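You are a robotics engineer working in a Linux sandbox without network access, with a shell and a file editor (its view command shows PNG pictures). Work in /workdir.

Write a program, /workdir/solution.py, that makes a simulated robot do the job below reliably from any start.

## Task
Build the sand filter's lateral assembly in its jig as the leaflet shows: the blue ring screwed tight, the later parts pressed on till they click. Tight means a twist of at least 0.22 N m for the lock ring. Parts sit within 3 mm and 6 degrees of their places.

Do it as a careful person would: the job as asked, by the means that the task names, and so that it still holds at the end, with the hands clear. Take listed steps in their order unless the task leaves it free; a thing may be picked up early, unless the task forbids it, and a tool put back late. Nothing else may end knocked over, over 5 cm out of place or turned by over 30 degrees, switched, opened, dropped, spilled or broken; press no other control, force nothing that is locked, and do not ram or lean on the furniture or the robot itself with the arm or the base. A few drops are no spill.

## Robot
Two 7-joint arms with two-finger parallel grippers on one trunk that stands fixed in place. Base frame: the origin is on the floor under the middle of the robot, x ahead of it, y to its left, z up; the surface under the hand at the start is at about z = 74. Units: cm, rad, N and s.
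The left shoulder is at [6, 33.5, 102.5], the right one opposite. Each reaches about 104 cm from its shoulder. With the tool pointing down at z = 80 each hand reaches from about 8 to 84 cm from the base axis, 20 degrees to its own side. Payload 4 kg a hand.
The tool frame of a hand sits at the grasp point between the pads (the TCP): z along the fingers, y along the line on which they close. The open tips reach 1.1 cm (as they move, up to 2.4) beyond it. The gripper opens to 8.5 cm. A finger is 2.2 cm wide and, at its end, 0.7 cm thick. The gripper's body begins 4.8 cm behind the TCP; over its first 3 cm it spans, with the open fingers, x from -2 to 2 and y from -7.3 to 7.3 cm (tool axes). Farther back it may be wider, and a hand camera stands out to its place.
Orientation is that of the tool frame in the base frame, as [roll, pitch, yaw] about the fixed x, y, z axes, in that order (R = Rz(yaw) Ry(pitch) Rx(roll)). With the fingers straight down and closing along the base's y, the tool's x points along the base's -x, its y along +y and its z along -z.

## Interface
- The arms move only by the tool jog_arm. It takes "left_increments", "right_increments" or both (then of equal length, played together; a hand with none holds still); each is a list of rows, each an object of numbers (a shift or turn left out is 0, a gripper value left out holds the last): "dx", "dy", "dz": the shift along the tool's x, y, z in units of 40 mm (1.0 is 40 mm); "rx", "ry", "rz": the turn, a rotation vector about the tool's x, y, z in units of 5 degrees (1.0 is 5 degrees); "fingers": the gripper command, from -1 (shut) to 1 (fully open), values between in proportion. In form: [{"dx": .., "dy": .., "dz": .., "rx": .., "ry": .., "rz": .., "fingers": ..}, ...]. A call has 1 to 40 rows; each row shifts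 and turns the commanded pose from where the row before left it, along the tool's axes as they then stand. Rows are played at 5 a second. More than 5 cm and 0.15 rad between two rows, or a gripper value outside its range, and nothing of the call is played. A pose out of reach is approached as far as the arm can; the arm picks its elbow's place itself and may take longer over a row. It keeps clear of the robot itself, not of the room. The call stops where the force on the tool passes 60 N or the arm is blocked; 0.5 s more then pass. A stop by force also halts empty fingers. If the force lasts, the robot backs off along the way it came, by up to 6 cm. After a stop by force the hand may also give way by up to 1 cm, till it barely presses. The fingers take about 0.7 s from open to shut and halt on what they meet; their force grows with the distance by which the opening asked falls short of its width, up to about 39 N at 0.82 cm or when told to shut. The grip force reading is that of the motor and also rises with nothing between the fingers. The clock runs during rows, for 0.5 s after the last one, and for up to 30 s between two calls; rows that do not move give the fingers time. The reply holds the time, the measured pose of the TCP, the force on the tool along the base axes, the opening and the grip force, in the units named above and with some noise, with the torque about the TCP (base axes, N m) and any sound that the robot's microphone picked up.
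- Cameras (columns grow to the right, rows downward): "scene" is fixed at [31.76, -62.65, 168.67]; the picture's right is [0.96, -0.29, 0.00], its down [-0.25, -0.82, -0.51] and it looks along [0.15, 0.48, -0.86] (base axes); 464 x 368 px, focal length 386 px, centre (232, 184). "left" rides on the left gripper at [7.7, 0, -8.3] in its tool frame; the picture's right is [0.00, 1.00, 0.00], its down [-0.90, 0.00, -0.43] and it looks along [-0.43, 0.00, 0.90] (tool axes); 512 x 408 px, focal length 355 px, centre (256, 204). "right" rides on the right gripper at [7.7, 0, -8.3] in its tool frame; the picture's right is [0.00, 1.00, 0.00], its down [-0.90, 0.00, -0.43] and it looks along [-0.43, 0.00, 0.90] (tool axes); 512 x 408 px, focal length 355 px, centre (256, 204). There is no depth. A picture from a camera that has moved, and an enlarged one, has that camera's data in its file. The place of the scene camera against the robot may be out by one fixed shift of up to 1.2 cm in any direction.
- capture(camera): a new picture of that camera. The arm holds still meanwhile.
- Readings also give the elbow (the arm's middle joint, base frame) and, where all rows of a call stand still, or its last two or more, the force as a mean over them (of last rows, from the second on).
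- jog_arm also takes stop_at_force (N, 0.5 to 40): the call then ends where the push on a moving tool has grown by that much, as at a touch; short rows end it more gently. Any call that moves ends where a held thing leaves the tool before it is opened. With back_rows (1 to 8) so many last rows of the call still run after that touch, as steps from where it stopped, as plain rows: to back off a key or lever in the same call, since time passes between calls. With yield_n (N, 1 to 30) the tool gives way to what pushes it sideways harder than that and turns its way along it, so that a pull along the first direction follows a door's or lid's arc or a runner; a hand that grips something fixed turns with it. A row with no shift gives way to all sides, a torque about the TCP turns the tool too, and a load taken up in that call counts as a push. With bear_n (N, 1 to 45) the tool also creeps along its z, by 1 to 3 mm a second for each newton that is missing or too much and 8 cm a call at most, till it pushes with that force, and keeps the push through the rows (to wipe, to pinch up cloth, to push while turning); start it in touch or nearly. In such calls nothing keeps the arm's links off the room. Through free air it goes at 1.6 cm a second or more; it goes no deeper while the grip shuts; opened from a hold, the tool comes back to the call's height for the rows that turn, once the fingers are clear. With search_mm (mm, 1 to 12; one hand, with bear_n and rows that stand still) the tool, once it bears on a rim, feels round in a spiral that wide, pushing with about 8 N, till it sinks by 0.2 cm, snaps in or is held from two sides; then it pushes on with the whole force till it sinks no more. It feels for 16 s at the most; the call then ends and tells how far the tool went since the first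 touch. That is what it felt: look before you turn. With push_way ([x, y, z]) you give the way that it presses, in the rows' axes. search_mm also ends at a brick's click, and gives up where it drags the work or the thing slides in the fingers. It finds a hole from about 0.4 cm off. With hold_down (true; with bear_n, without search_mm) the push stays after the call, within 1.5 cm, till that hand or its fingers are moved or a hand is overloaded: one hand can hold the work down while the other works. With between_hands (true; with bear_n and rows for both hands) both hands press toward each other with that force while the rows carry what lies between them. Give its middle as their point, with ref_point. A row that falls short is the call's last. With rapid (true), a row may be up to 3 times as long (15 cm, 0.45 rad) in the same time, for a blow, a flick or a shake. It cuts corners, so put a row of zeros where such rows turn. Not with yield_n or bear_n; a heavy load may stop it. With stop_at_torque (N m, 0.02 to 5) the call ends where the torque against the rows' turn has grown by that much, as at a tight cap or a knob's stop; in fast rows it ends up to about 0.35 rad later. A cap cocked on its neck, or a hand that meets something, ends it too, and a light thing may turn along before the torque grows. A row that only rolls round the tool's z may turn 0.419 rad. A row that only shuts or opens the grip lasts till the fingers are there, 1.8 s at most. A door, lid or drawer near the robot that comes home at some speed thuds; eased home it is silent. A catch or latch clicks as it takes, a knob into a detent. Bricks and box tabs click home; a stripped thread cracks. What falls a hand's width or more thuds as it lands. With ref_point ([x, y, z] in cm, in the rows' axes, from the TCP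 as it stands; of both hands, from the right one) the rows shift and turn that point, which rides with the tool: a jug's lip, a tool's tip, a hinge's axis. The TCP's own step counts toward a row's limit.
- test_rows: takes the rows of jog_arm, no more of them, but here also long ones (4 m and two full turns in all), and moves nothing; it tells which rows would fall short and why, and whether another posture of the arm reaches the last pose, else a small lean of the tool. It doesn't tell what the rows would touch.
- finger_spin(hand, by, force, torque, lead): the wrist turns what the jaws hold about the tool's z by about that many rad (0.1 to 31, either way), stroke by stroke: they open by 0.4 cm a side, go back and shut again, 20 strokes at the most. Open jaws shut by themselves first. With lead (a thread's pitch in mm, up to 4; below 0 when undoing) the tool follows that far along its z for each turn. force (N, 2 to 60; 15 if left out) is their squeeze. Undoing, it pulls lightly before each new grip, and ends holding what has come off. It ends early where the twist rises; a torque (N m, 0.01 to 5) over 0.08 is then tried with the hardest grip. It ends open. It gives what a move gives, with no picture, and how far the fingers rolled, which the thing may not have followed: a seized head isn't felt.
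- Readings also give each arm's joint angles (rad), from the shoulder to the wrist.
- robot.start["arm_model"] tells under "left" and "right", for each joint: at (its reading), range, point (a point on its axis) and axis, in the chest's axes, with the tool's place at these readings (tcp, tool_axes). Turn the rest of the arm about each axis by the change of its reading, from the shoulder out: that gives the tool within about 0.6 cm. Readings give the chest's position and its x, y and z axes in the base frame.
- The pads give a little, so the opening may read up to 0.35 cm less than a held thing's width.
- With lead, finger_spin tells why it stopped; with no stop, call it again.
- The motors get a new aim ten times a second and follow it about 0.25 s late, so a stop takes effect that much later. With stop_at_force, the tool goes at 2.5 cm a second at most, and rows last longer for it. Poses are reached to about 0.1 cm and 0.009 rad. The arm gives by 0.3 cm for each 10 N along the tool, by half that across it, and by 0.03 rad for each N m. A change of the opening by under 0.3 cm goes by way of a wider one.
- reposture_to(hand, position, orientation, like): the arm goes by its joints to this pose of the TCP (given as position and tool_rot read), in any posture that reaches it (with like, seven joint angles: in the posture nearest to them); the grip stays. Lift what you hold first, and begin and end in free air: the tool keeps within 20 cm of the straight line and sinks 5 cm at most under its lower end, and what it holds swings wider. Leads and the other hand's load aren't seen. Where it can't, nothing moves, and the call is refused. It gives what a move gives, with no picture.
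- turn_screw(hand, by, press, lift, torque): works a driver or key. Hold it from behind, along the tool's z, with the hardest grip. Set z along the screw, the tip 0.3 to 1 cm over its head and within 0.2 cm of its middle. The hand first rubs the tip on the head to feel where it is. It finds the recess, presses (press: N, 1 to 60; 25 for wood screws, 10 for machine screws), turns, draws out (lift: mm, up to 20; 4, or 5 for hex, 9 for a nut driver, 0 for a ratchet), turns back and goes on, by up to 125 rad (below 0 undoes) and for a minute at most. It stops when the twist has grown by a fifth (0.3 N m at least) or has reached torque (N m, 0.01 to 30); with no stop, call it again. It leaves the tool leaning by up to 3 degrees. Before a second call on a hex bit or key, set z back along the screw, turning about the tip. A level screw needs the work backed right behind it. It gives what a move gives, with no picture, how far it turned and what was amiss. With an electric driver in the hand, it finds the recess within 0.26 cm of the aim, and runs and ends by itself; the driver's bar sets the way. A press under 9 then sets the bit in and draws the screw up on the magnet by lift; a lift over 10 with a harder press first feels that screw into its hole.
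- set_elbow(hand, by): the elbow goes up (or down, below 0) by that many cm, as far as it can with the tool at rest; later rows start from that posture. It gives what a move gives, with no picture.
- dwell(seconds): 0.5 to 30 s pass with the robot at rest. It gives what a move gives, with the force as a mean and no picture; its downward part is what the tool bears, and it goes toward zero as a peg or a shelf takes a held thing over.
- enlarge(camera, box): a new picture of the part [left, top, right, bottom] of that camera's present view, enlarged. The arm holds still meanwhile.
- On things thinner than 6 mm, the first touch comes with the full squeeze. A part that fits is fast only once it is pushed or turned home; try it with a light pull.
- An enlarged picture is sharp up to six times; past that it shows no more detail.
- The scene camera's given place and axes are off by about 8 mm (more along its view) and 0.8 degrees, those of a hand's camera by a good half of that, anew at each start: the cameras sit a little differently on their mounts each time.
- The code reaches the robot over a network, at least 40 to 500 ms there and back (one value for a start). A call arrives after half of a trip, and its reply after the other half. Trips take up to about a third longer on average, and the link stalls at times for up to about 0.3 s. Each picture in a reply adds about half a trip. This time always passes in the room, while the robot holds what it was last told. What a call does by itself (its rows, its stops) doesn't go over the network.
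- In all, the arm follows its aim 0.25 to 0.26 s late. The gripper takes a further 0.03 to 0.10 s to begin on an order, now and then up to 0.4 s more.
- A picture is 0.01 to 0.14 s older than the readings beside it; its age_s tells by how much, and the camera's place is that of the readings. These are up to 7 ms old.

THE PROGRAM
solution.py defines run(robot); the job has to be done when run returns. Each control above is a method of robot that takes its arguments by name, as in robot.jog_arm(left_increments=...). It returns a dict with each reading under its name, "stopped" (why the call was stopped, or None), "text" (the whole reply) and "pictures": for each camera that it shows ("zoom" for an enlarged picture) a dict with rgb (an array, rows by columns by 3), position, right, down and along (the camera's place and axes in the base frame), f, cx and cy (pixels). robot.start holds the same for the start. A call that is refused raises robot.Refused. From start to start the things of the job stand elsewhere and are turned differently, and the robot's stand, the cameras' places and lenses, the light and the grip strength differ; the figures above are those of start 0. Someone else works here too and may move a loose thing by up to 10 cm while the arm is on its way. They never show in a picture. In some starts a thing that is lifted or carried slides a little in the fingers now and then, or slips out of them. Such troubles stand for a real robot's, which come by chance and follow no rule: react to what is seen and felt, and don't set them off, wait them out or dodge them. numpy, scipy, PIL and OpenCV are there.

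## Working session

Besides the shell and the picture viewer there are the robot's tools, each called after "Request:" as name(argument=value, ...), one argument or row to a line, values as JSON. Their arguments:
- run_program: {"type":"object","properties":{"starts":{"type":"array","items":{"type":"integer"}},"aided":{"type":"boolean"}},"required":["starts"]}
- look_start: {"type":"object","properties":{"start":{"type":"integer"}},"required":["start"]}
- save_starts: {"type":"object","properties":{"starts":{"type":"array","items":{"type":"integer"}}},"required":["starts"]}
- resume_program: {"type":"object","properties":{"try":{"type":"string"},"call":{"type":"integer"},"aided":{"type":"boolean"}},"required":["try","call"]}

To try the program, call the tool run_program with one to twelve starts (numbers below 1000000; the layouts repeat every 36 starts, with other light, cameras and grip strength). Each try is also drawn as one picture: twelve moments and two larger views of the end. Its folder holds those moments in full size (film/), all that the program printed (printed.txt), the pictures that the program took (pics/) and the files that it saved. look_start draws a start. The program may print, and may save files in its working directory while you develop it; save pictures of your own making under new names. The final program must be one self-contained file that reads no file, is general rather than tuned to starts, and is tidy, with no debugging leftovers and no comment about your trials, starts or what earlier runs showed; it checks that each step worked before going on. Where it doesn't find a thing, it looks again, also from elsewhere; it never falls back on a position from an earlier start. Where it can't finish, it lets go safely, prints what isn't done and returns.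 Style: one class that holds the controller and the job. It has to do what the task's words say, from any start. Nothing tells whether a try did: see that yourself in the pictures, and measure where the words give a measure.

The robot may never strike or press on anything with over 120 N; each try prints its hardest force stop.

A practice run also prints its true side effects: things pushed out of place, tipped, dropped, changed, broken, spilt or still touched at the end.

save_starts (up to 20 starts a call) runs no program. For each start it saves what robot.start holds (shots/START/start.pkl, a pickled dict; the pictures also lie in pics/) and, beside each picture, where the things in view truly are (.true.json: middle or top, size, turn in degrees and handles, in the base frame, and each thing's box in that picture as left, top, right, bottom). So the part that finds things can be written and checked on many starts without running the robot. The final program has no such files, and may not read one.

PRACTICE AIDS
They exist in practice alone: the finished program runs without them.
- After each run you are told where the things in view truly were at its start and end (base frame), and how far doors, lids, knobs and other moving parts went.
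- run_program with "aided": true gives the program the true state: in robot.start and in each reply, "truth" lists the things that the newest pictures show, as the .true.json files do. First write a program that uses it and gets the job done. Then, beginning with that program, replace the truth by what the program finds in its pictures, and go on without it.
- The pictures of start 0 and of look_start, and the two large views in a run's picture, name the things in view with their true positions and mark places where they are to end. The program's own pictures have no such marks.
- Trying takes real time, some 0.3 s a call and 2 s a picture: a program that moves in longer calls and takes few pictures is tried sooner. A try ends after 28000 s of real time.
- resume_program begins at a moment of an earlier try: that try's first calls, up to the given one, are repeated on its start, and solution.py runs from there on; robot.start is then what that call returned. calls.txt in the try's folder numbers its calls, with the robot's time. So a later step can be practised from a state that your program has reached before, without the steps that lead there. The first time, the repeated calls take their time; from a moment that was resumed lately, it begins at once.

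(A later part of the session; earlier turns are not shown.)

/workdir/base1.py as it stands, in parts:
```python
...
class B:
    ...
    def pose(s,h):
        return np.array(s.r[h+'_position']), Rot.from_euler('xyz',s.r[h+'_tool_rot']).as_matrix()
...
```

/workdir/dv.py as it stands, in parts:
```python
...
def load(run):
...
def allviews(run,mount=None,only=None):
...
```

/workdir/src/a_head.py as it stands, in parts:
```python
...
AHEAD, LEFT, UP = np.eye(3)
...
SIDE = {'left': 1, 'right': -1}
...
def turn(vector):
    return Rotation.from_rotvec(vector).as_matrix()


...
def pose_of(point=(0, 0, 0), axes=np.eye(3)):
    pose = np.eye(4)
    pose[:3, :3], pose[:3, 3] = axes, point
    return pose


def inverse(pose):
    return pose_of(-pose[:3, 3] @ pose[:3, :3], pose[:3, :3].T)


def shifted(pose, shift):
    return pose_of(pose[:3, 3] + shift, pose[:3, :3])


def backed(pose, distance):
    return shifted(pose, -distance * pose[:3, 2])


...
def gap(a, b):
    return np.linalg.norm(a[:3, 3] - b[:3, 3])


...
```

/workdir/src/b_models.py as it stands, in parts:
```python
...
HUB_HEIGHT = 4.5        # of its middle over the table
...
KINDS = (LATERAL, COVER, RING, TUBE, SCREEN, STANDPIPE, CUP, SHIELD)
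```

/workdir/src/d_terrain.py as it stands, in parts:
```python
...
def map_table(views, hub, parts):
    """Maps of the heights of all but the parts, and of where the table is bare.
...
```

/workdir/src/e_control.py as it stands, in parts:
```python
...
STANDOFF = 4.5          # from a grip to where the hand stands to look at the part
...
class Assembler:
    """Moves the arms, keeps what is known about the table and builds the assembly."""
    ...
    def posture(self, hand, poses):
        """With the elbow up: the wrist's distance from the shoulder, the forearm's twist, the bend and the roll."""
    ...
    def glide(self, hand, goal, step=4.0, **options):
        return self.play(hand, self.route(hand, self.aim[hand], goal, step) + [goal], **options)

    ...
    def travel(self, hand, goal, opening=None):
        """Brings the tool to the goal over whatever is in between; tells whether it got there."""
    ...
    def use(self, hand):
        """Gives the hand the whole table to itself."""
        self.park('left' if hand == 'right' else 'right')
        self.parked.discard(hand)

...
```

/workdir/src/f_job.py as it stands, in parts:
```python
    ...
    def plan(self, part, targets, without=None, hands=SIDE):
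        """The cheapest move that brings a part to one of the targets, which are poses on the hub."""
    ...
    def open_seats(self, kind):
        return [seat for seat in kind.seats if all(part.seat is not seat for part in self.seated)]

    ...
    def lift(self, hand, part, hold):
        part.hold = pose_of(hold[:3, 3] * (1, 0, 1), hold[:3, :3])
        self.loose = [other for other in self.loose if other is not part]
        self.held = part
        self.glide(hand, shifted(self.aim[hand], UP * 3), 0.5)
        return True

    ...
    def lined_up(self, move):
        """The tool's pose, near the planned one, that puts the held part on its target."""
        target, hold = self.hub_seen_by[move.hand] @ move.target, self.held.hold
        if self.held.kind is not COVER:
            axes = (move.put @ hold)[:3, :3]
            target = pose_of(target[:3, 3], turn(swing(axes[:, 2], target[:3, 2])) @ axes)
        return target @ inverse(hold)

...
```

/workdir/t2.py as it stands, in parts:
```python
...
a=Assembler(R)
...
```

```bash
cd /workdir && cat dv.py && cat > t11.py <<'EOF'
from dv import *
C=pickle.load(open('cals.pkl','rb')); K={k.name:k for k in KINDS}
run='016_start10'
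d,L=load(run); V=[v for v in allviews(run,C[run]['mount']) if not v.zoom]
class Fake:
    Refused=Exception
    def __init__(s,start): s.start=start; s.r=dict(start); s.rows=0; s.worst=(0,0)
    def jog_arm(s,**kw):
        for h in SIDE:
            rows=kw.get(h+'_increments')
            if not rows: continue
            assert len(rows)<=40
            T=pose_of(s.r[h+'_position'],Rotation.from_euler('xyz',s.r[h+'_tool_rot']).as_matrix())
            for r in rows:
                sh=np.array([r['dx'],r['dy'],r['dz']])*4; tw=np.radians(np.array([r['rx'],r['ry'],r['rz']])*5)
                s.worst=(max(s.worst[0],np.linalg.norm(sh)),max(s.worst[1],np.linalg.norm(tw)))
                T=T@pose_of(sh,turn(tw)); s.rows+=1
            s.r=dict(s.r); s.r[h+'_position']=T[:3,3].tolist(); s.r[h+'_tool_rot']=Rotation.from_matrix(T[:3,:3]).as_euler('xyz').tolist()
            j=list(s.r[h+'_joint angles']); j[6]=float(-SIDE[h]*a.posture(h,T)[3]); s.r[h+'_joint angles']=j
        s.r['stopped']=None
        return s.r
f=Fake(L[0][3]); a=Assembler(f); a.hub_seen_by=C[run]['hub']; a.hub=a.hub_seen_by['left']; a.table=a.hub[2,3]-HUB_HEIGHT
a.loose=[Record(kind=K[n],pose=p,shunned=[],score=1) for n,p in pickle.load(open(f'v/parts_{run}.pkl','rb')) if gap(p,a.hub)<65]
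a.heights,a.bare=map_table(V,a.hub,a.loose)
for kind in KINDS:
    for p in [p for p in a.loose if p.kind is kind]:
        t0=time.time(); m=a.plan(p,a.open_seats(kind)); t1=time.time(); a.use(m.hand); r0=f.rows
        ok=a.travel(m.hand,backed(p.pose@m.grip,STANDOFF),4); a.glide(m.hand,p.pose@m.grip); r1=f.rows
        a.lift(m.hand,p,inverse(m.grip)); ok2=a.travel(m.hand,shifted(a.lined_up(m),UP*5)); a.held=None; p.pose=a.hub@m.target; p.seat=m.target; a.seated.append(p)
        print(kind.name,m.hand,ok,ok2,r1-r0,f.rows-r1,np.round(f.worst,3),round(t1-t0,1),round(time.time()-t1,1))
EOF
python3 t11.py
```

```text
import pickle,glob,sys,os,time,json
for f in sorted(glob.glob('/workdir/src/*.py')):
    pass
exec(''.join(open(f).read() for f in sorted(glob.glob('/workdir/src/*.py'))))
np.set_printoptions(precision=3,suppress=True,linewidth=220)
def load(run):
    d=glob.glob(f'/workdir/runs/{run:03d}_*')[0] if isinstance(run,int) else '/workdir/runs/'+run
    L=[]
    with open(d+'/log.pkl','rb') as f:
        while True:
            try: L.append(pickle.load(f))
            except Exception: break
    fs=sorted((f for f in glob.glob(d+'/pics/*.png') if not os.path.basename(f).startswith('000')),key=lambda f:int(os.path.basename(f).split('_')[0]))
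    it=iter(fs)
    for n,name,kw,r in L[1:]:
        if name in('capture','enlarge'): r['file']=next(it,None)
    return d,L
def pic(d,n,r):
    (k,p),=r['pictures'].items()
    p=dict(p); p['rgb']=cv2.imread(r['file'])[...,::-1].copy(); return p
def tool_of(r,h): return pose_of(r[h+'_position'],Rotation.from_euler('xyz',r[h+'_tool_rot']).as_matrix())
def allviews(run,mount=None,only=None):
    d,L=load(run); st=L[0][3]; last=st; out=[]
    tint={h:table_tint([st['pictures'][h]['rgb']]) for h in SIDE}
    for n,name,kw,r in L[1:]:
        if name in('capture','enlarge'):
            h=kw['camera']
            if h=='scene' or (only and n not in only): continue
            v=make_view(pic(d,n,r),(mount or {}).get(h,np.eye(4)),tint[h],tool_of(last,h),last[h+'_gripper_width']); v.hand=h; v.n=n; v.zoom=name=='enlarge'; v.truth=r.get('truth'); out.append(v)
        elif name!='refused' and 'left_position' in r: last=r
    return out
def draw(kind,pose,view,im=None):
    im=view.rgb.copy() if im is None else im
    for pts,n,c in edges(kind,pose,view):
        px=project(view,carry(pose,pts)); off,ok=edge_offsets(view,px,n,c,max(2,0.1*pixels_per_cm(view,pose[:3,3])))
        for p,o,k in zip(px,off,ok):
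            cv2.circle(im,tuple(np.round(p*16).astype(int).tolist()),10,(0,255,0) if k and abs(o)<max(.8,.05*pixels_per_cm(view,pose[:3,3])) else (255,0,255),-1,shift=4)
    return im
def sheet(ims,cols=4,out='v/a.png',scale=1):
    ims=list(ims); ims+=[np.zeros_like(ims[0])]*(-len(ims)%cols)
    M=np.vstack([np.hstack(ims[i:i+cols]) for i in range(0,len(ims),cols)])
    if scale!=1: M=cv2.resize(M,None,fx=scale,fy=scale,interpolation=cv2.INTER_AREA)
    cv2.imwrite('/workdir/'+out,M[...,::-1])
lateral left True True 40 23 [4.005 0.139] 2.7 0.5
lateral left True True 13 18 [4.005 0.139] 2.4 0.3
lateral left True True 31 17 [4.36  0.139] 2.1 0.3
lateral right True True 25 31 [4.36  0.139] 1.7 0.6
lateral right True True 31 50 [4.36  0.139] 1.6 0.5
lateral left True True 25 31 [4.36  0.139] 0.9 0.7
lateral right True True 33 34 [4.36  0.139] 0.9 0.7
lateral right True True 12 21 [4.36  0.139] 0.5 0.2
hub cover left True True 30 18 [4.36  0.139] 0.3 0.5
lock ring left True True 20 24 [4.36  0.139] 0.3 0.4
air bleed tube right True True 27 22 [4.36  0.139] 0.5 0.6
bleed screen right True True 22 20 [4.36  0.145] 0.5 0.2
standpipe right True True 41 46 [4.36  0.145] 0.7 0.4
diffuser cup right True True 42 26 [4.36  0.145] 0.5 0.3
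sand shield left True True 29 29 [4.36  0.145] 0.3 0.7
```

Request:
run_program(
  starts=[1,2,4,5,7,8,9,10,11,14,15,17],
  aided=true,
)

```text
start 1: the program ran to its end; ended at 1199 s after 403 calls; force stops 0; side effects: lat hub was pushed out of place; picture: runs/018_start1/film.png
truly, at the start (base frame, cm): slotted lateral middle [36.6, 4.0, 75.2], turned -77.0 degrees; slotted lateral middle [41.1, 28.8, 76.1], turned -3.0 degrees; slotted lateral middle [40.1, 19.3, 75.2], turned -155.0 degrees; slotted lateral middle [64.8, 46.1, 75.2], turned -80.0 degrees; slotted lateral middle [46.4, -33.8, 75.2], turned -139.0 degrees; slotted lateral middle [42.3, -13.2, 75.8], turned 31.0 degrees; slotted lateral middle [71.8, -7.9, 75.2], turned -29.0 degrees; slotted lateral middle [55.7, -21.0, 76.1], turned -90.0 degrees; hub cover middle [68.9, 28.8, 74.9], turned -51.0 degrees; lock ring middle [51.1, 43.9, 74.8], turned 137.0 degrees; standpipe middle [66.6, -32.6, 83.5], turned 92.0 degrees; air bleed tube middle [68.7, -18.2, 82.0], turned -93.0 degrees; diffuser cup middle [58.8, -35.1, 76.5], turned -13.0 degrees; sand shield middle [41.2, 45.4, 75.4], turned -53.0 degrees; lateral board middle [48.5, -21.0, 74.6], turned -90.0 degrees; lateral board middle [48.5, 30.0, 74.6], turned -90.0 degrees
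truly, at the end (base frame, cm): slotted lateral middle [56.5, -12.6, 77.0], turned -75.0 degrees; slotted lateral middle [61.8, -11.5, 76.3], turned -55.0 degrees; slotted lateral middle [45.8, 1.9, 77.1], turned 148.0 degrees; slotted lateral middle [44.7, -5.7, 76.9], turned -165.0 degrees; slotted lateral middle [51.8, 6.2, 77.3], turned 104.0 degrees; slotted lateral middle [59.2, 5.0, 77.2], turned 57.0 degrees; slotted lateral middle [63.6, -1.1, 77.6], turned 11.0 degrees; slotted lateral middle [49.2, -11.5, 77.4], turned -121.0 degrees; hub cover middle [54.2, 4.8, 79.9], turned -93.0 degrees; lock ring middle [51.1, 43.9, 74.8], turned 137.0 degrees; standpipe middle [66.6, -32.6, 83.5], turned 92.0 degrees; air bleed tube middle [68.7, -18.2, 82.0], turned -93.0 degrees; bleed screen middle [73.2, -32.8, 75.3], turned -75.0 degrees; diffuser cup middle [58.8, -35.1, 76.5], turned -13.0 degrees; sand shield middle [41.2, 45.4, 75.4], turned -53.0 degrees; sample tube middle [50.5, 60.0, 77.8], turned -90.0 degrees
REFUSED reposture_to it found no way there; nothing moved
REFUSED reposture_to it found no way there; nothing moved
Not done: hub cover, lock ring, air bleed tube, bleed screen, standpipe, diffuser cup, sand shield
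clock 1199.2 calls 401

start 2: the program ran to its end; ended at 883 s after 332 calls; force stops 0; side effects: none; picture: runs/018_start2/film.png
truly, at the start (base frame, cm): slotted lateral middle [51.9, 38.3, 75.2], turned 33.0 degrees; slotted lateral middle [50.4, 19.5, 76.1], turned 95.0 degrees; slotted lateral middle [42.1, 12.0, 75.2], turned 109.0 degrees; slotted lateral middle [76.6, 32.4, 75.2], turned 103.0 degrees; slotted lateral middle [46.9, -46.1, 75.2], turned -8.0 degrees; slotted lateral middle [57.2, -26.0, 76.1], turned 177.0 degrees; slotted lateral middle [77.3, -13.2, 75.2], turned 32.0 degrees; slotted lateral middle [53.6, -45.1, 75.3], turned -43.0 degrees; hub cover middle [73.8, 18.3, 74.9], turned -80.0 degrees; lock ring middle [67.3, 32.4, 74.8], turned -82.0 degrees; standpipe middle [59.7, -15.9, 84.7], turned -90.0 degrees; air bleed tube middle [73.7, -29.5, 82.0], turned -101.0 degrees; bleed screen middle [66.1, -49.5, 75.3], turned 17.0 degrees; diffuser cup middle [74.3, -47.6, 76.5], turned -45.0 degrees; sand shield middle [67.4, 41.3, 75.4], turned 55.0 degrees; filter hub middle [59.5, -5.5, 78.5], turned -90.0 degrees
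truly, at the end (base frame, cm): slotted lateral middle [63.2, 3.5, 77.1], turned 67.0 degrees; slotted lateral middle [55.9, 3.4, 77.1], turned 112.0 degrees; slotted lateral middle [55.8, -14.4, 77.1], turned -112.0 degrees; slotted lateral middle [50.5, -1.8, 77.1], turned 159.0 degrees; slotted lateral middle [68.5, -9.2, 77.1], turned -23.0 degrees; slotted lateral middle [50.6, -9.3, 77.1], turned -156.0 degrees; slotted lateral middle [63.1, -14.5, 77.1], turned -69.0 degrees; slotted lateral middle [68.4, -1.8, 77.2], turned 22.0 degrees; hub cover middle [59.5, -5.5, 79.7], turned -90.0 degrees; lock ring middle [59.5, -5.5, 81.4], turned -126.0 degrees; standpipe middle [59.5, -5.5, 87.7], turned -75.0 degrees; bleed screen middle [55.8, -5.5, 90.2], turned 63.0 degrees; diffuser cup middle [59.5, -5.5, 97.7], turned -7.0 degrees; sand shield middle [59.5, -5.5, 101.0], turned 14.0 degrees; red stopper middle [47.5, 57.5, 75.1], turned -90.0 degrees; teal stopper middle [47.5, 51.0, 75.1], turned -90.0 degrees
The assembly is complete.
clock 883.0 calls 332

start 4: the program ran to its end; ended at 1652 s after 550 calls; force stops 0; side effects: none; picture: runs/018_start4/film.png
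truly, at the start (base frame, cm): slotted lateral middle [28.4, 32.0, 76.1], turned 55.0 degrees; slotted lateral middle [35.1, 26.9, 76.1], turned 96.0 degrees; slotted lateral middle [36.4, 18.5, 75.2], turned -4.0 degrees; slotted lateral middle [44.8, 25.2, 76.1], turned -79.0 degrees; slotted lateral middle [28.9, -15.0, 75.6], turned 92.0 degrees; slotted lateral middle [61.0, -14.4, 75.2], turned 13.0 degrees; slotted lateral middle [66.0, -31.7, 75.2], turned -74.0 degrees; slotted lateral middle [46.7, -24.2, 76.1], turned -85.0 degrees; hub cover middle [59.0, 26.3, 74.9], turned -48.0 degrees; lock ring middle [53.3, 40.6, 74.8], turned -34.0 degrees; standpipe middle [55.2, 2.2, 84.7], turned -32.0 degrees; air bleed tube middle [55.7, -23.9, 82.0], turned -85.0 degrees; bleed screen middle [46.1, -35.8, 75.3], turned -96.0 degrees; diffuser cup middle [35.9, -38.9, 76.5], turned -165.0 degrees; sand shield middle [42.6, 45.7, 75.4], turned 125.0 degrees; filter hub middle [44.5, -0.5, 78.5], turned -90.0 degrees
truly, at the end (base frame, cm): slotted lateral middle [41.5, 6.2, 77.1], turned 105.0 degrees; slotted lateral middle [48.8, 5.2, 77.1], turned 60.0 degrees; slotted lateral middle [34.4, -5.3, 77.3], turned -171.0 degrees; slotted lateral middle [39.5, -11.9, 77.3], turned -114.0 degrees; slotted lateral middle [35.7, 2.0, 77.4], turned 145.0 degrees; slotted lateral middle [46.4, -12.6, 77.0], turned -75.0 degrees; hub cover middle [69.2, 37.3, 74.9], turned 90.0 degrees; lock ring middle [53.3, 40.6, 74.8], turned -34.0 degrees; standpipe middle [59.2, 13.9, 76.4], turned 144.0 degrees; air bleed tube middle [55.7, -23.9, 82.0], turned -85.0 degrees; bleed screen middle [46.1, -35.8, 75.3], turned -96.0 degrees; diffuser cup middle [35.9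, -38.9, 76.5], turned -165.0 degrees; sand shield middle [42.6, 45.7, 75.4], turned 125.0 degrees; stirrer middle [49.5, 58.5, 79.2], turned -90.0 degrees; sample tube middle [40.5, 55.0, 77.8], turned -90.0 degrees; twin comparator block middle [40.5, 65.5, 78.0], turned -86.0 degrees
Not done: hub cover, lock ring, air bleed tube, bleed screen, standpipe, diffuser cup, sand shield
clock 1652.3 calls 550

start 5: the program ran to its end; ended at 1345 s after 497 calls; force stops 0; side effects: lat hub was pushed out of place; picture: runs/018_start5/film.png
truly, at the start (base frame, cm): slotted lateral middle [32.4, 13.8, 75.2], turned -77.0 degrees; slotted lateral middle [39.9, 22.6, 76.1], turned -89.0 degrees; slotted lateral middle [44.7, 24.4, 76.1], turned 89.0 degrees; slotted lateral middle [49.5, 24.3, 76.1], turned 89.0 degrees; slotted lateral middle [55.1, -24.0, 75.2], turned 72.0 degrees; slotted lateral middle [39.6, -27.9, 76.1], turned -79.0 degrees; slotted lateral middle [44.3, -27.0, 76.1], turned -79.0 degrees; slotted lateral middle [41.6, -41.5, 75.2], turned -157.0 degrees; hub cover middle [62.5, 23.5, 74.9], turned -50.0 degrees; lock ring middle [54.5, 48.1, 74.8], turned -44.0 degrees; standpipe middle [33.9, -10.7, 83.5], turned 67.0 degrees; air bleed tube middle [63.2, -20.1, 82.0], turned -79.0 degrees; bleed screen middle [63.7, -12.8, 75.3], turned 3.0 degrees; diffuser cup middle [82.0, -32.3, 76.5], turned -54.0 degrees; sand shield middle [44.5, 38.9, 75.4], turned 14.0 degrees; filter hub middle [49.5, -0.5, 78.5], turned -90.0 degrees
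truly, at the end (base frame, cm): slotted lateral middle [49.3, 2.3, 77.4], turned 62.0 degrees; slotted lateral middle [35.6, -8.7, 77.3], turned -170.0 degrees; slotted lateral middle [54.0, -3.4, 77.3], turned 17.0 degrees; slotted lateral middle [36.2, -1.8, 76.8], turned 152.0 degrees; slotted lateral middle [42.0, 3.0, 77.1], turned 106.0 degrees; slotted lateral middle [47.7, -15.4, 77.3], turned -71.0 degrees; slotted lateral middle [53.0, -11.3, 77.8], turned -35.0 degrees; slotted lateral middle [40.3, -14.7, 76.7], turned -118.0 degrees; hub cover middle [95.1, 74.7, 74.9], turned -148.0 degrees; lock ring middle [54.5, 48.1, 74.8], turned -44.0 degrees; standpipe middle [33.9, -11.9, 83.5], turned 66.0 degrees; air bleed tube middle [63.2, -20.1, 82.0], turned -79.0 degrees; bleed screen middle [63.7, -12.8, 75.3], turned 3.0 degrees; diffuser cup middle [82.0, -32.3, 76.5], turned -54.0 degrees; sand shield middle [44.5, 38.9, 75.4], turned 14.0 degrees; sample tube middle [45.5, 55.0, 77.8], turned -90.0 degrees
REFUSED reposture_to it found no way there; nothing moved
REFUSED reposture_to it found no way there; nothing moved
Not done: hub cover, lock ring, air bleed tube, bleed screen, standpipe, diffuser cup, sand shield
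clock 1344.7 calls 495

start 7: the program ran to its end; ended at 962 s after 323 calls; force stops 4, the hardest at 70 N; side effects: lat hub was pushed out of place; picture: runs/018_start7/film.png
truly, at the start (base frame, cm): slotted lateral middle [36.3, 20.0, 76.1], turned 90.0 degrees; slotted lateral middle [41.1, 20.0, 76.1], turned 90.0 degrees; slotted lateral middle [31.8, 6.7, 75.2], turned -83.0 degrees; slotted lateral middle [46.2, 38.8, 75.2], turned 64.0 degrees; slotted lateral middle [36.5, -31.1, 76.1], turned -30.0 degrees; slotted lateral middle [34.5, -18.8, 75.2], turned 112.0 degrees; slotted lateral middle [45.6, -44.9, 75.2], turned -8.0 degrees; slotted lateral middle [70.6, -26.9, 75.2], turned 87.0 degrees; hub cover middle [66.1, 22.2, 74.9], turned -57.0 degrees; lock ring middle [66.7, 38.2, 74.8], turned 173.0 degrees; standpipe middle [60.9, -22.8, 83.5], turned 107.0 degrees; air bleed tube middle [62.4, -28.2, 82.0], turned -97.0 degrees; bleed screen middle [32.5, -43.4, 75.3], turned 135.0 degrees; diffuser cup middle [60.6, -46.5, 76.5], turned 15.0 degrees; sand shield middle [37.0, 33.7, 75.4], turned -92.0 degrees; lateral board middle [43.5, 20.0, 74.6], turned -90.0 degrees
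truly, at the end (base frame, cm): slotted lateral middle [37.9, -16.2, 76.7], turned -150.0 degrees; slotted lateral middle [37.1, -8.5, 78.1], turned 160.0 degrees; slotted lateral middle [43.8, -20.6, 76.9], turned -105.0 degrees; slotted lateral middle [48.7, -1.9, 77.2], turned 76.0 degrees; slotted lateral middle [55.6, -14.1, 77.2], turned -18.0 degrees; slotted lateral middle [41.7, -2.8, 77.3], turned 117.0 degrees; slotted lateral middle [54.9, -6.9, 77.6], turned 25.0 degrees; slotted lateral middle [51.1, -19.7, 76.8], turned -60.0 degrees; hub cover middle [54.4, 0.4, 77.7], turned -98.0 degrees; lock ring middle [66.7, 38.2, 74.8], turned 173.0 degrees; standpipe middle [72.2, -42.5, 83.5], turned 87.0 degrees; air bleed tube middle [62.4, -28.2, 82.0], turned -97.0 degrees; bleed screen middle [32.5, -43.4, 75.3], turned 135.0 degrees; diffuser cup middle [60.6, -46.5, 76.5], turned 15.0 degrees; sand shield middle [37.0, 33.7, 75.4], turned -92.0 degrees; twin comparator block middle [45.5, 60.5, 78.0], turned -86.0 degrees
Not done: hub cover, lock ring, air bleed tube, bleed screen, standpipe, diffuser cup, sand shield
clock 962.1 calls 323

start 8: the program ran to its end; ended at 1676 s after 596 calls; force stops 0; side effects: none; picture: runs/018_start8/film.png
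truly, at the start (base frame, cm): slotted lateral middle [31.9, 26.0, 75.8], turned 71.0 degrees; slotted lateral middle [63.0, 56.3, 75.2], turned 14.0 degrees; slotted lateral middle [44.4, 34.8, 76.1], turned 90.0 degrees; slotted lateral middle [49.0, 33.6, 76.1], turned -88.0 degrees; slotted lateral middle [44.4, -12.0, 76.1], turned -89.0 degrees; slotted lateral middle [31.9, -22.9, 75.2], turned 94.0 degrees; slotted lateral middle [49.2, -16.8, 76.1], turned -90.0 degrees; slotted lateral middle [54.0, -16.9, 76.1], turned -90.0 degrees; hub cover middle [61.0, 36.1, 74.9], turned 19.0 degrees; lock ring middle [36.1, 53.0, 74.8], turned 64.0 degrees; standpipe middle [61.6, -6.9, 78.0], turned 172.0 degrees; air bleed tube middle [71.4, -11.8, 82.0], turned -111.0 degrees; bleed screen middle [61.8, -8.9, 75.3], turned 126.0 degrees; diffuser cup middle [56.5, -29.3, 76.5], turned 0.0 degrees; sand shield middle [46.2, 52.3, 75.4], turned 21.0 degrees; lateral board middle [46.8, -16.8, 74.6], turned -90.0 degrees
truly, at the end (base frame, cm): slotted lateral middle [45.8, 18.4, 77.1], turned 112.0 degrees; slotted lateral middle [58.5, 13.3, 77.1], turned 23.0 degrees; slotted lateral middle [58.5, 5.9, 77.1], turned -21.0 degrees; slotted lateral middle [53.3, 0.6, 77.1], turned -67.0 degrees; slotted lateral middle [45.7, 0.6, 77.1], turned -114.0 degrees; slotted lateral middle [40.5, 5.8, 77.1], turned -158.0 degrees; slotted lateral middle [53.1, 18.4, 77.2], turned 68.0 degrees; slotted lateral middle [40.5, 13.3, 77.1], turned 156.0 degrees; hub cover middle [49.4, 9.5, 79.7], turned -90.0 degrees; lock ring middle [49.5, 9.5, 81.4], turned -12.0 degrees; standpipe middle [61.5, -7.0, 78.0], turned 173.0 degrees; air bleed tube middle [45.8,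 9.4, 83.4], turned -89.0 degrees; diffuser cup middle [56.5, -29.3, 76.5], turned 0.0 degrees; sand shield middle [46.2, 52.3, 75.4], turned 21.0 degrees; sample tube middle [45.5, 65.0, 77.8], turned -90.0 degrees; stirrer middle [54.5, 68.5, 79.2], turned -90.0 degrees
Not done: bleed screen, standpipe, diffuser cup, sand shield
clock 1676.0 calls 596

start 9: the program ran to its end; ended at 1036 s after 387 calls; force stops 0; side effects: lat hub was pushed out of place; picture: runs/018_start9/film.png
truly, at the start (base frame, cm): slotted lateral middle [35.8, 17.5, 75.2], turned 70.0 degrees; slotted lateral middle [40.1, 33.3, 76.1], turned 84.0 degrees; slotted lateral middle [44.8, 32.8, 76.1], turned 84.0 degrees; slotted lateral middle [56.7, 34.5, 75.7], turned 32.0 degrees; slotted lateral middle [36.3, -24.6, 76.1], turned 93.0 degrees; slotted lateral middle [64.7, -34.8, 75.2], turned 92.0 degrees; slotted lateral middle [38.3, -13.2, 75.2], turned -5.0 degrees; slotted lateral middle [61.3, -21.1, 75.2], turned -93.0 degrees; hub cover middle [62.3, 23.1, 74.9], turned -118.0 degrees; lock ring middle [71.4, 44.0, 74.8], turned -135.0 degrees; standpipe middle [68.4, 2.2, 83.5], turned -139.0 degrees; air bleed tube middle [72.5, -15.4, 82.0], turned -124.0 degrees; bleed screen middle [68.8, -32.7, 75.3], turned 8.0 degrees; diffuser cup middle [37.5, -35.0, 76.5], turned 95.0 degrees; sand shield middle [40.3, 48.5, 75.4], turned -114.0 degrees; filter hub middle [49.5, 4.5, 78.5], turned -90.0 degrees
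truly, at the end (base frame, cm): slotted lateral middle [44.0, 8.6, 77.2], turned 90.0 degrees; slotted lateral middle [44.4, -10.7, 76.8], turned -88.0 degrees; slotted lateral middle [37.5, -8.1, 76.5], turned -133.0 degrees; slotted lateral middle [50.8, 5.9, 77.3], turned 46.0 degrees; slotted lateral middle [37.0, 5.5, 77.0], turned 138.0 degrees; slotted lateral middle [34.6, -1.2, 77.0], turned -180.0 degrees; slotted lateral middle [53.8, -0.8, 77.2], turned 2.0 degrees; slotted lateral middle [50.9, -8.0, 77.1], turned -48.0 degrees; hub cover middle [48.0, 14.6, 77.6], turned -89.0 degrees; lock ring middle [71.4, 44.0, 74.8], turned -135.0 degrees; standpipe middle [68.4, 2.2, 83.5], turned -139.0 degrees; air bleed tube middle [72.5, -15.4, 82.0], turned -124.0 degrees; bleed screen middle [68.8, -32.7, 75.3], turned 8.0 degrees; diffuser cup middle [37.5, -35.0, 76.5], turned 95.0 degrees; sand shield middle [40.3, 48.5, 75.4], turned -114.0 degrees; filter hub middle [44.1, -1.1, 78.9], turned -66.0 degrees
Not done: hub cover, lock ring, air bleed tube, bleed screen, standpipe, diffuser cup, sand shield
clock 1035.6 calls 387

start 10: the program ran to its end; ended at 875 s after 310 calls; force stops 0; side effects: none; picture: runs/018_start10/film.png
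truly, at the start (base frame, cm): slotted lateral middle [39.3, 19.4, 75.6], turned -125.0 degrees; slotted lateral middle [57.1, 53.1, 75.2], turned 156.0 degrees; slotted lateral middle [50.9, 30.0, 76.1], turned 90.0 degrees; slotted lateral middle [56.1, 43.4, 75.2], turned 171.0 degrees; slotted lateral middle [38.2, -4.8, 75.2], turned -80.0 degrees; slotted lateral middle [39.8, -35.5, 75.2], turned 69.0 degrees; slotted lateral middle [67.1, -14.6, 75.2], turned -3.0 degrees; slotted lateral middle [53.2, -41.8, 75.2], turned 140.0 degrees; hub cover middle [67.1, 24.0, 74.9], turned -85.0 degrees; lock ring middle [69.3, 42.8, 74.8], turned 170.0 degrees; standpipe middle [84.8, -37.9, 75.6], turned 44.0 degrees; air bleed tube middle [71.0, -22.1, 82.0], turned -92.0 degrees; bleed screen middle [51.0, -12.5, 75.3], turned -78.0 degrees; diffuser cup middle [62.7, -32.9, 76.5], turned 97.0 degrees; sand shield middle [41.3, 48.7, 75.4], turned 54.0 degrees; lateral board middle [48.5, 30.0, 74.6], turned -90.0 degrees
truly, at the end (base frame, cm): slotted lateral middle [45.6, 0.7, 77.1], turned -156.0 degrees; slotted lateral middle [45.5, 8.2, 77.1], turned 157.0 degrees; slotted lateral middle [58.2, 13.5, 77.1], turned 67.0 degrees; slotted lateral middle [50.8, 13.4, 77.1], turned 112.0 degrees; slotted lateral middle [58.3, -4.5, 77.1], turned -67.0 degrees; slotted lateral middle [63.4, 0.7, 77.1], turned -24.0 degrees; slotted lateral middle [63.5, 8.3, 77.1], turned 22.0 degrees; slotted lateral middle [50.8, -4.5, 77.1], turned -113.0 degrees; hub cover middle [54.6, 4.5, 79.7], turned -89.0 degrees; lock ring middle [54.5, 4.5, 81.4], turned 121.0 degrees; standpipe middle [54.5, 4.5, 87.7], turned -86.0 degrees; air bleed tube middle [50.8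, 4.4, 83.4], turned -59.0 degrees; bleed screen middle [50.8, 4.4, 90.2], turned -37.0 degrees; diffuser cup middle [54.5, 4.5, 97.7], turned 135.0 degrees; sand shield middle [54.5, 4.5, 101.0], turned -4.0 degrees; sample tube middle [50.5, 60.0, 77.8], turned -90.0 degrees
The assembly is complete.
clock 875.0 calls 310

start 11: the program ran to its end; ended at 920 s after 325 calls; force stops 0; side effects: none; picture: runs/018_start11/film.png
truly, at the start (base frame, cm): slotted lateral middle [45.1, 26.3, 75.9], turned 102.0 degrees; slotted lateral middle [41.7, 10.3, 75.2], turned -79.0 degrees; slotted lateral middle [55.1, 18.0, 76.1], turned 88.0 degrees; slotted lateral middle [59.9, 17.9, 76.1], turned 88.0 degrees; slotted lateral middle [45.0, -21.9, 75.2], turned 167.0 degrees; slotted lateral middle [51.1, -31.0, 76.1], turned -90.0 degrees; slotted lateral middle [55.9, -31.0, 76.1], turned -90.0 degrees; slotted lateral middle [49.6, -44.1, 75.2], turned -90.0 degrees; hub cover middle [75.1, 16.1, 74.9], turned 86.0 degrees; lock ring middle [63.4, 31.4, 74.8], turned -69.0 degrees; standpipe middle [78.8, -25.6, 83.5], turned -49.0 degrees; air bleed tube middle [74.0, -23.0, 82.0], turned -110.0 degrees; diffuser cup middle [81.2, -43.1, 76.5], turned -115.0 degrees; sand shield middle [52.3, 43.6, 75.4], turned -99.0 degrees; lateral board middle [52.7, 18.1, 74.6], turned -92.0 degrees; lateral board middle [53.5, -31.0, 74.6], turned -90.0 degrees
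truly, at the end (base frame, cm): slotted lateral middle [63.3, 3.4, 77.1], turned 66.0 degrees; slotted lateral middle [50.6, -9.2, 77.1], turned -157.0 degrees; slotted lateral middle [55.7, 3.4, 77.1], turned 114.0 degrees; slotted lateral middle [68.4, -1.7, 77.1], turned 24.0 degrees; slotted lateral middle [50.5, -1.7, 77.1], turned 156.0 degrees; slotted lateral middle [55.8, -14.5, 77.1], turned -113.0 degrees; slotted lateral middle [68.4, -9.2, 77.1], turned -23.0 degrees; slotted lateral middle [63.2, -14.5, 77.1], turned -68.0 degrees; hub cover middle [59.5, -5.5, 79.7], turned -89.0 degrees; lock ring middle [59.5, -5.5, 81.4], turned -111.0 degrees; standpipe middle [59.5, -5.5, 87.7], turned -27.0 degrees; bleed screen middle [55.8, -5.5, 90.2], turned -121.0 degrees; diffuser cup middle [59.5, -5.5, 97.7], turned -84.0 degrees; sand shield middle [59.5, -5.5, 101.0], turned -165.0 degrees; red stopper middle [47.5, 57.5, 75.1], turned -90.0 degrees; teal stopper middle [47.5, 51.0, 75.1], turned -90.0 degrees
The assembly is complete.
clock 919.5 calls 325

start 14: the program ran to its end; ended at 1571 s after 504 calls; force stops 0; side effects: none; picture: runs/018_start14/film.png
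truly, at the start (base frame, cm): slotted lateral middle [39.5, 7.8, 75.2], turned -153.0 degrees; slotted lateral middle [46.1, 20.0, 76.1], turned 90.0 degrees; slotted lateral middle [50.9, 20.0, 76.1], turned 90.0 degrees; slotted lateral middle [43.2, 33.6, 75.2], turned 76.0 degrees; slotted lateral middle [41.8, -17.8, 75.2], turned 143.0 degrees; slotted lateral middle [38.1, -50.0, 75.2], turned 160.0 degrees; slotted lateral middle [60.8, -22.0, 75.2], turned 8.0 degrees; slotted lateral middle [55.7, -30.9, 76.1], turned -90.0 degrees; hub cover middle [68.2, 22.9, 74.9], turned -41.0 degrees; lock ring middle [69.4, 42.9, 74.8], turned 128.0 degrees; standpipe middle [54.7, -46.7, 75.7], turned 0.0 degrees; air bleed tube middle [79.3, -22.7, 82.0], turned -72.0 degrees; bleed screen middle [74.9, -37.0, 75.3], turned -133.0 degrees; diffuser cup middle [62.7, -43.3, 76.5], turned 68.0 degrees; sand shield middle [59.3, 40.0, 75.4], turned 20.0 degrees; lateral board middle [48.5, 20.0, 74.6], turned -90.0 degrees
truly, at the end (base frame, cm): slotted lateral middle [45.8, -3.0, 77.4], turned 146.0 degrees; slotted lateral middle [51.6, 1.3, 77.1], turned 104.0 degrees; slotted lateral middle [63.4, -5.2, 77.1], turned 17.0 degrees; slotted lateral middle [58.8, 0.5, 77.1], turned 61.0 degrees; slotted lateral middle [44.6, -10.3, 77.3], turned -170.0 degrees; slotted lateral middle [49.7, -16.7, 77.3], turned -114.0 degrees; slotted lateral middle [62.5, -12.8, 77.0], turned -30.0 degrees; slotted lateral middle [56.4, -17.4, 77.1], turned -77.0 degrees; hub cover middle [73.0, 11.5, 74.9], turned 90.0 degrees; lock ring middle [69.4, 42.9, 74.8], turned 128.0 degrees; standpipe middle [54.7, -46.7, 75.7], turned 0.0 degrees; air bleed tube middle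 [79.3, -22.7, 82.0], turned -72.0 degrees; diffuser cup middle [62.7, -43.3, 76.5], turned 68.0 degrees; sand shield middle [59.3, 40.0, 75.4], turned 20.0 degrees; twin comparator block middle [50.5, 60.5, 78.0], turned -86.0 degrees; sample tube middle [50.5, 50.0, 77.8], turned -90.0 degrees
Not done: hub cover, lock ring, air bleed tube, bleed screen, standpipe, diffuser cup, sand shield
clock 1570.9 calls 504

start 15: the program ran to its end; ended at 1184 s after 415 calls; force stops 0; side effects: none; picture: runs/018_start15/film.png
truly, at the start (base frame, cm): slotted lateral middle [37.9, 37.7, 76.0], turned 76.0 degrees; slotted lateral middle [40.6, 17.2, 75.2], turned 39.0 degrees; slotted lateral middle [49.8, 30.9, 76.1], turned -3.0 degrees; slotted lateral middle [61.5, 53.1, 75.2], turned -151.0 degrees; slotted lateral middle [37.2, -23.5, 75.2], turned -93.0 degrees; slotted lateral middle [49.2, -20.6, 76.1], turned -109.0 degrees; slotted lateral middle [37.9, -3.3, 75.2], turned 94.0 degrees; slotted lateral middle [58.2, -23.8, 76.1], turned -109.0 degrees; hub cover middle [70.8, 23.4, 74.9], turned 73.0 degrees; lock ring middle [81.1, 42.0, 74.8], turned 138.0 degrees; standpipe middle [75.7, -12.5, 75.8], turned 34.0 degrees; air bleed tube middle [71.4, -16.4, 82.0], turned -114.0 degrees; bleed screen middle [79.5, -28.6, 75.3], turned -150.0 degrees; diffuser cup middle [52.1, -36.3, 76.5], turned -27.0 degrees; sand shield middle [49.4, 43.9, 75.4], turned -179.0 degrees; lateral board middle [47.2, 30.7, 74.6], turned -89.0 degrees
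truly, at the end (base frame, cm): slotted lateral middle [63.5, 8.2, 77.1], turned 22.0 degrees; slotted lateral middle [58.1, 13.5, 77.1], turned 69.0 degrees; slotted lateral middle [63.4, 0.9, 77.1], turned -22.0 degrees; slotted lateral middle [45.6, 8.2, 77.1], turned 157.0 degrees; slotted lateral middle [58.1, -4.4, 77.1], turned -69.0 degrees; slotted lateral middle [50.7, -4.4, 77.1], turned -114.0 degrees; slotted lateral middle [50.8, 13.5, 77.1], turned 112.0 degrees; slotted lateral middle [45.6, 0.8, 77.1], turned -157.0 degrees; hub cover middle [54.5, 4.6, 79.7], turned -89.0 degrees; lock ring middle [54.5, 4.5, 81.4], turned 109.0 degrees; standpipe middle [54.5, 4.5, 87.7], turned -157.0 degrees; air bleed tube middle [50.8, 4.5, 83.4], turned -104.0 degrees; bleed screen middle [50.8, 4.5, 90.2], turned -112.0 degrees; diffuser cup middle [54.5, 4.5, 97.7], turned 15.0 degrees; sand shield middle [54.5, 4.5, 101.0], turned 140.0 degrees; sample tube middle [50.5, 60.0, 77.8], turned -90.0 degrees
The assembly is complete.
clock 1183.7 calls 415

start 17: the program ran to its end; ended at 912 s after 323 calls; force stops 0; side effects: none; picture: runs/018_start17/film.png
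truly, at the start (base frame, cm): slotted lateral middle [36.9, 35.5, 76.1], turned 92.0 degrees; slotted lateral middle [41.6, 35.7, 76.1], turned 92.0 degrees; slotted lateral middle [31.1, 22.6, 75.2], turned 96.0 degrees; slotted lateral middle [51.2, 36.1, 76.1], turned 92.0 degrees; slotted lateral middle [30.3, -18.6, 75.2], turned 88.0 degrees; slotted lateral middle [41.5, -16.8, 76.1], turned -91.0 degrees; slotted lateral middle [65.0, -3.0, 75.2], turned 37.0 degrees; slotted lateral middle [56.5, -18.5, 75.2], turned 103.0 degrees; hub cover middle [64.6, 28.0, 74.9], turned 16.0 degrees; lock ring middle [69.4, 41.6, 74.8], turned 171.0 degrees; standpipe middle [69.2, 9.5, 83.5], turned 8.0 degrees; air bleed tube middle [62.5, -13.5, 82.0], turned -90.0 degrees; bleed screen middle [69.8, -16.7, 75.3], turned -81.0 degrees; diffuser cup middle [44.8, -28.4, 76.5], turned -177.0 degrees; sand shield middle [45.0, 50.0, 75.4], turned -92.0 degrees; lateral board middle [44.0, 35.8, 74.6], turned -88.0 degrees
truly, at the end (base frame, cm): slotted lateral middle [45.8, 0.6, 77.1], turned -113.0 degrees; slotted lateral middle [40.6, 13.3, 77.1], turned 156.0 degrees; slotted lateral middle [45.8, 18.4, 77.1], turned 112.0 degrees; slotted lateral middle [53.2, 18.5, 77.1], turned 67.0 degrees; slotted lateral middle [40.6, 5.7, 77.1], turned -157.0 degrees; slotted lateral middle [53.2, 0.5, 77.1], turned -68.0 degrees; slotted lateral middle [58.5, 13.2, 77.1], turned 22.0 degrees; slotted lateral middle [58.6, 5.9, 77.1], turned -22.0 degrees; hub cover middle [49.5, 9.6, 79.7], turned -89.0 degrees; lock ring middle [49.5, 9.5, 81.4], turned 122.0 degrees; standpipe middle [49.5, 9.5, 87.7], turned 20.0 degrees; bleed screen middle [45.8, 9.4, 90.2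], turned -48.0 degrees; diffuser cup middle [49.5, 9.5, 97.7], turned -142.0 degrees; sand shield middle [49.5, 9.5, 101.0], turned -141.0 degrees; sample tube middle [45.5, 65.0, 77.8], turned -90.0 degrees; stirrer middle [54.5, 68.5, 79.2], turned -90.0 degrees
The assembly is complete.
clock 911.9 calls 323
```

```bash
cd /workdir; cat lg.py; python3 lg.py 018_start9 | cut -c1-220 | head -90
```

```text
import sys,glob,re
# lg.py run_start [from_call [to_call]] [-v]
v='-v' in sys.argv; a=[x for x in sys.argv[1:] if x!='-v']
f=glob.glob(f'runs/{a[0]}*/dev.txt')[0]; lo=int(a[1]) if len(a)>1 else 0; hi=int(a[2]) if len(a)>2 else 1e9; last=None; n=0
for l in open(f):
    m=re.match(r'\[ *(\d+)',l)
    if m: n=int(m.group(1))
    if not lo<=n<=hi: continue
    l=re.sub(r"(left|right) joints allow a turn about the tool's z of: \[[^\]]*\] \|?",'',l.rstrip())
    l=re.sub(r"stopped in row (\d+) \(\w+ hand\): the force on the tool changed by as much.*",r'touch@\1',l).replace('tool went since the first touch','went').replace('jog_arm','')
    l=re.sub(r' +',' ',l); l=re.sub(r'(?<![0-9])0\.','.',l)
    if l==last: continue
    last=l
    if not v:
        if re.search(r'obs (\.\d+) .*lk (\.[6-9]|1)',l) or re.search(r'hold \.[0-2].*lk (\.[7-9]|1)',l) or 'took True' in l or 'sits True' in l or 'lower True' in l or 'PUT True' in l or re.search(r'~ (heard: snap \| )?touch@',l): continue
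    print(l[:230])
[ 0 0] SURVEY
[ 30 74] cal right True (49.53,4.52,78.53) -179.9 (.10,-.21,.05)
[ 43 113] cal left True (49.49,4.50,78.54) 179.82 (.01,-.27,-.28)
[ 47 132] inspect diffuser cup True was .67 (37.46,-34.93,76.50) (.00,-.00,1.00) lk .88 .05 err(-.04,.07,-.00)
[ 48 144] UNTANGLE [-1.339, -1.255, -.618, 1.246, -1.627, 2.049, .49] , -.03] | right_gripper_width: 8.49 | right_grasp_force: .0 | right_joint angles: [-.337, .192, .363, 1.342, -.065, 1.621, .096] | right_elbow: [13.68
[ 55 167] inspect bleed screen True was .72 (68.85,-32.65,75.39) (-.00,-.00,1.00) lk .89 err(.05,.05,.09)
[ 59 177] inspect air bleed tube True was .68 (72.53,-15.42,82.14) (.00,-.00,1.00) lk .73 .56 .43 err(.03,-.02,.14)
[ 64 193] inspect hub cover True was .82 (62.31,23.11,74.91) (-.00,.00,1.00) lk .95 .83 .83 err(.01,.01,.01)
[ 64 193] stock shie(40,49,75.4) cup(37,-35,76.5) stan(68,2,83.5) scre(69,-33,75.4) tube(73,-15,82.1) ring(71,44,75.0) cove(62,23,74.9) late(36,18,75.2) late(36,-24,76.4) late(40,33,76.2) late(65,-35,75.3) late(38,-13,75
[ 64 193] TAKE lateral left (36.36,-24.49,76.36) cost 1.2 tilt 2/0 -> (3.72,-8.99,-1.35)
[ 74 235] hold .39 (.32,.04,1.51) (-1.00,-.00,-.01) lk .96 err(-.06,-.02,.08)
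[ 81 247] TAKE lateral left (56.66,34.48,75.65) cost 1.0 tilt 4/0 -> (-8.99,-3.72,-1.35)
[ 94 276] TAKE lateral right (61.28,-21.07,75.36) cost 1.3 tilt 1/0 -> (-3.72,8.99,-1.35)
[108 315] TAKE lateral right (64.72,-34.73,75.29) cost 1.5 tilt 1/0 -> (8.99,-3.72,-1.35)
[123 349] TAKE lateral right (38.33,-13.21,75.30) cost 2.4 tilt 8/0 -> (-8.99,3.72,-1.35)
[134 375] ~ search the right went: [.02, .18, -.09]
[137 398] TAKE lateral right (35.71,17.57,75.18) cost 2.7 tilt 15/0 -> (-3.72,-8.99,-1.35)
[152 428] TAKE lateral left (40.04,33.34,76.18) cost 4.2 tilt 18/15 -> (3.72,8.99,-1.35)
[168 470] TAKE lateral left (44.87,32.84,76.27) cost 1.6 tilt 2/0 -> (8.99,3.72,-1.35)
[183 500] TAKE hub cover left (62.31,23.11,74.91) cost .4 tilt 0/0 -> (.00,.00,1.20)
[191 516] hold .58 (.16,-.03,1.85) (.09,-.01,-1.00) lk .89 err(-.09,.03,-.01)
[196 522] ~ search the left went: [.04, .26, -.05]
[196 539] lower False (.08,.30,3.27)
[198 542] hold .43 (.18,-.04,1.84) (.15,-.01,-.99) lk .91 err(-.06,.00,-.00)
[203 548] ~ search the left went: [-.07, .25, -.12]
[203 565] lower False (.03,.25,3.38)
[205 568] hold .31 (.16,-.05,1.88) (.19,-.00,-.98) lk .92 err(-.09,-.00,.06)
[210 575] ~ search the left went: [-.05, .15, -.07]
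[210 592] lower False (-.03,.21,3.39)
[211 595] PUT_AWAY
[213 602] hold .85 (.24,-.06,2.59) (.20,.00,-.98) lk .91 err(-.05,-.12,.05)
[220 612] PUT False
[220 612] TAKE hub cover left (56.74,46.82,74.97) cost .8 tilt 0/0 -> (.00,.00,1.20)
[234 643] ~ search the left went: [-.2, -.27, -.22]
[234 660] lower False (-.22,-.27,3.26)
[236 663] hold .47 (.23,.00,1.87) (-.01,-.01,-1.00) lk .83 err(.03,-.04,.06)
[241 670] ~ search the left went: [.57, .24, -.39]
[241 687] lower False (.61,.20,3.09)
[243 690] hold .32 (.29,.04,1.77) (-.04,-.04,-1.00) lk .84 err(-.01,-.03,.05)
[248 696] ~ search the left went: [-.05, .06, -.04]
[248 714] lower False (-.08,-.06,3.46)
[249 717] PUT_AWAY
[258 733] PUT False
[258 733] TAKE hub cover left (56.75,46.70,74.90) cost .8 tilt 0/0 -> (.00,.00,1.20)
[269 757] ~ search the left went: [.19, -.17, -.66] | stopped in row 2 (left hand): it sank and bears again, or is held from two sides; the commanded pose is now the measured one
[269 766] lower False (.24,-.10,2.27)
[271 769] hold 1.68 (.22,-.03,1.86) (-.27,-.00,-.96) lk .89 err(-.05,-.14,.01)
[276 775] ~ search the left went: [.22, -.11, -1.62] | stopped in row 2 (left hand): it sank and bears again, or is held from two sides; the commanded pose is now the measured one
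[276 784] lower False (.32,-.14,1.90)
[278 787] hold 1.75 (.22,-.03,2.08) (-.50,-.00,-.87) lk .98 err(-.08,-.14,.08)
[283 794] ~ search the left went: [.04, .1, -1.53] | stopped in row 2 (left hand): it sank and bears again, or is held from two sides; the commanded pose is now the measured one
[283 798] lower False (.24,.15,1.85)
[284 801] PUT_AWAY
[286 809] hold 2.23 (.31,-.08,2.53) (-.73,-.03,-.69) lk .88 err(-.05,.07,.01)
[292 815] lower False (-.39,-.21,2.09)
[295 818] obs None (56.55,46.60,76.89) lk .28 err(-.15,.00,1.99)
[295 818] FIND_AGAIN hub cover (56.55,46.60,76.89)
[299 827] stock shie(40,49,75.4) cup(37,-35,76.5) stan(68,2,83.5) scre(69,-33,75.4) tube(73,-15,82.1) ring(71,44,75.0) cove(57,47,74.9)
[299 827] PUT False
[299 827] TAKE hub cover left (56.68,46.56,74.92) cost .8 tilt 0/0 -> (.00,.00,1.20)
[301 834] obs None (56.68,46.56,74.92) lk .04 err(-3.92,4.36,.02)
[301 834] FIND_AGAIN hub cover (56.68,46.56,74.92)
[305 842] stock shie(40,49,75.4) cup(37,-35,76.5) stan(68,2,83.5) scre(69,-33,75.4) tube(73,-15,82.1) ring(71,44,75.0) cove(61,42,74.9)
[305 842] took False w 8.55
[305 842] TAKE hub cover left (60.58,42.20,74.85) cost .8 tilt 0/0 -> (.00,.00,1.20)
[318 869] ~ search the left went: [.12, .13, -1.15] | stopped in row 2 (left hand): it sank and bears again, or is held from two sides; the commanded pose is now the measured one
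[318 873] lower False (.19,.06,1.71)
[320 876] hold 2.25 (.36,-.05,1.91) (-.34,-.00,-.94) lk .90 err(-.07,-.06,.08)
[325 883] ~ search the left went: [.16, .15, -1.73] | stopped in row 2 (left hand): it sank and bears again, or is held from two sides; the commanded pose is now the measured one
[325 887] lower False (.29,.14,1.73)
[327 890] hold 1.89 (.41,-.06,2.06) (-.59,-.00,-.81) lk .97 err(-.04,-.08,.02)
[332 897] ~ search the left went: [.02, .28, -1.69] | stopped in row 2 (left hand): it sank and bears again, or is held from two sides; the commanded pose is now the measured one
[332 901] lower False (.12,.25,1.67)
[333 904] PUT_AWAY
[335 913] hold 2.42 (.52,-.04,2.24) (-.84,-.00,-.54) lk .83 err(.02,.03,.05)
[339 919] lower False (-.65,-.15,1.22)
[342 921] obs None (51.89,47.73,75.90) lk .34 err(-.21,.03,1.00)
[342 921] FIND_AGAIN hub cover (51.89,47.73,75.90)
[346 931] stock shie(40,49,75.4) cup(37,-35,76.5) stan(68,2,83.5) scre(69,-33,75.4) tube(73,-15,82.1) ring(71,44,75.0) cove(52,48,74.9)
[346 931] PUT False
[346 931] TAKE hub cover left (52.08,47.64,74.88) cost .8 tilt 0/0 -> (.00,.00,1.20)
[359 959] ~ search the left went: [.12, .26, -1.69] | stopped in row 2 (left hand): it sank and bears again, or is held from two sides; the commanded pose is now the measured one
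[362 966] obs None (49.73,4.85,79.99) lk .42 err(-.57,-.15,-.01)
[366 976] inspect hub cover True was .90 (50.20,4.84,78.80) (-.08,-.18,-.98) lk .90 .89 .89 err(-.10,-.16,-1.20)
[366 976] sits False (.71,.34,-.95) 168.5
[366 976] PUT False
[366 976] TAKE hub cover left (50.20,4.84,78.80) cost 320.6 tilt 140/30 -> (-7.12,-42.28,-3.60)
[368 1010] UNTANGLE [1.208, 2.011, 2.161, .639, .084, 2.051, -2.321] -.02] | right_gripper_width: 3.92 | right_grasp_force: .0 | right_joint angles: [-.419, .182, .244, 1.349, -.038, 1.618, .052] | right_elbow: [12.84, -
[370 1012] UNTANGLE [1.206, 2.002, 2.162, .637, .08, 2.054, -2.339] .03] | right_gripper_width: 3.92 | right_grasp_force: .0 | right_joint angles: [-.419, .182, .244, 1.349, -.038, 1.618, .052] | right_elbow: [12.84, -36
[371 1012] TRAVEL SHORT (47.08,1.96,103.05) (47.11,1.88,73.48) [1.211, 2.002, 2.161, .648, .08, 2.047, -2.337]
```

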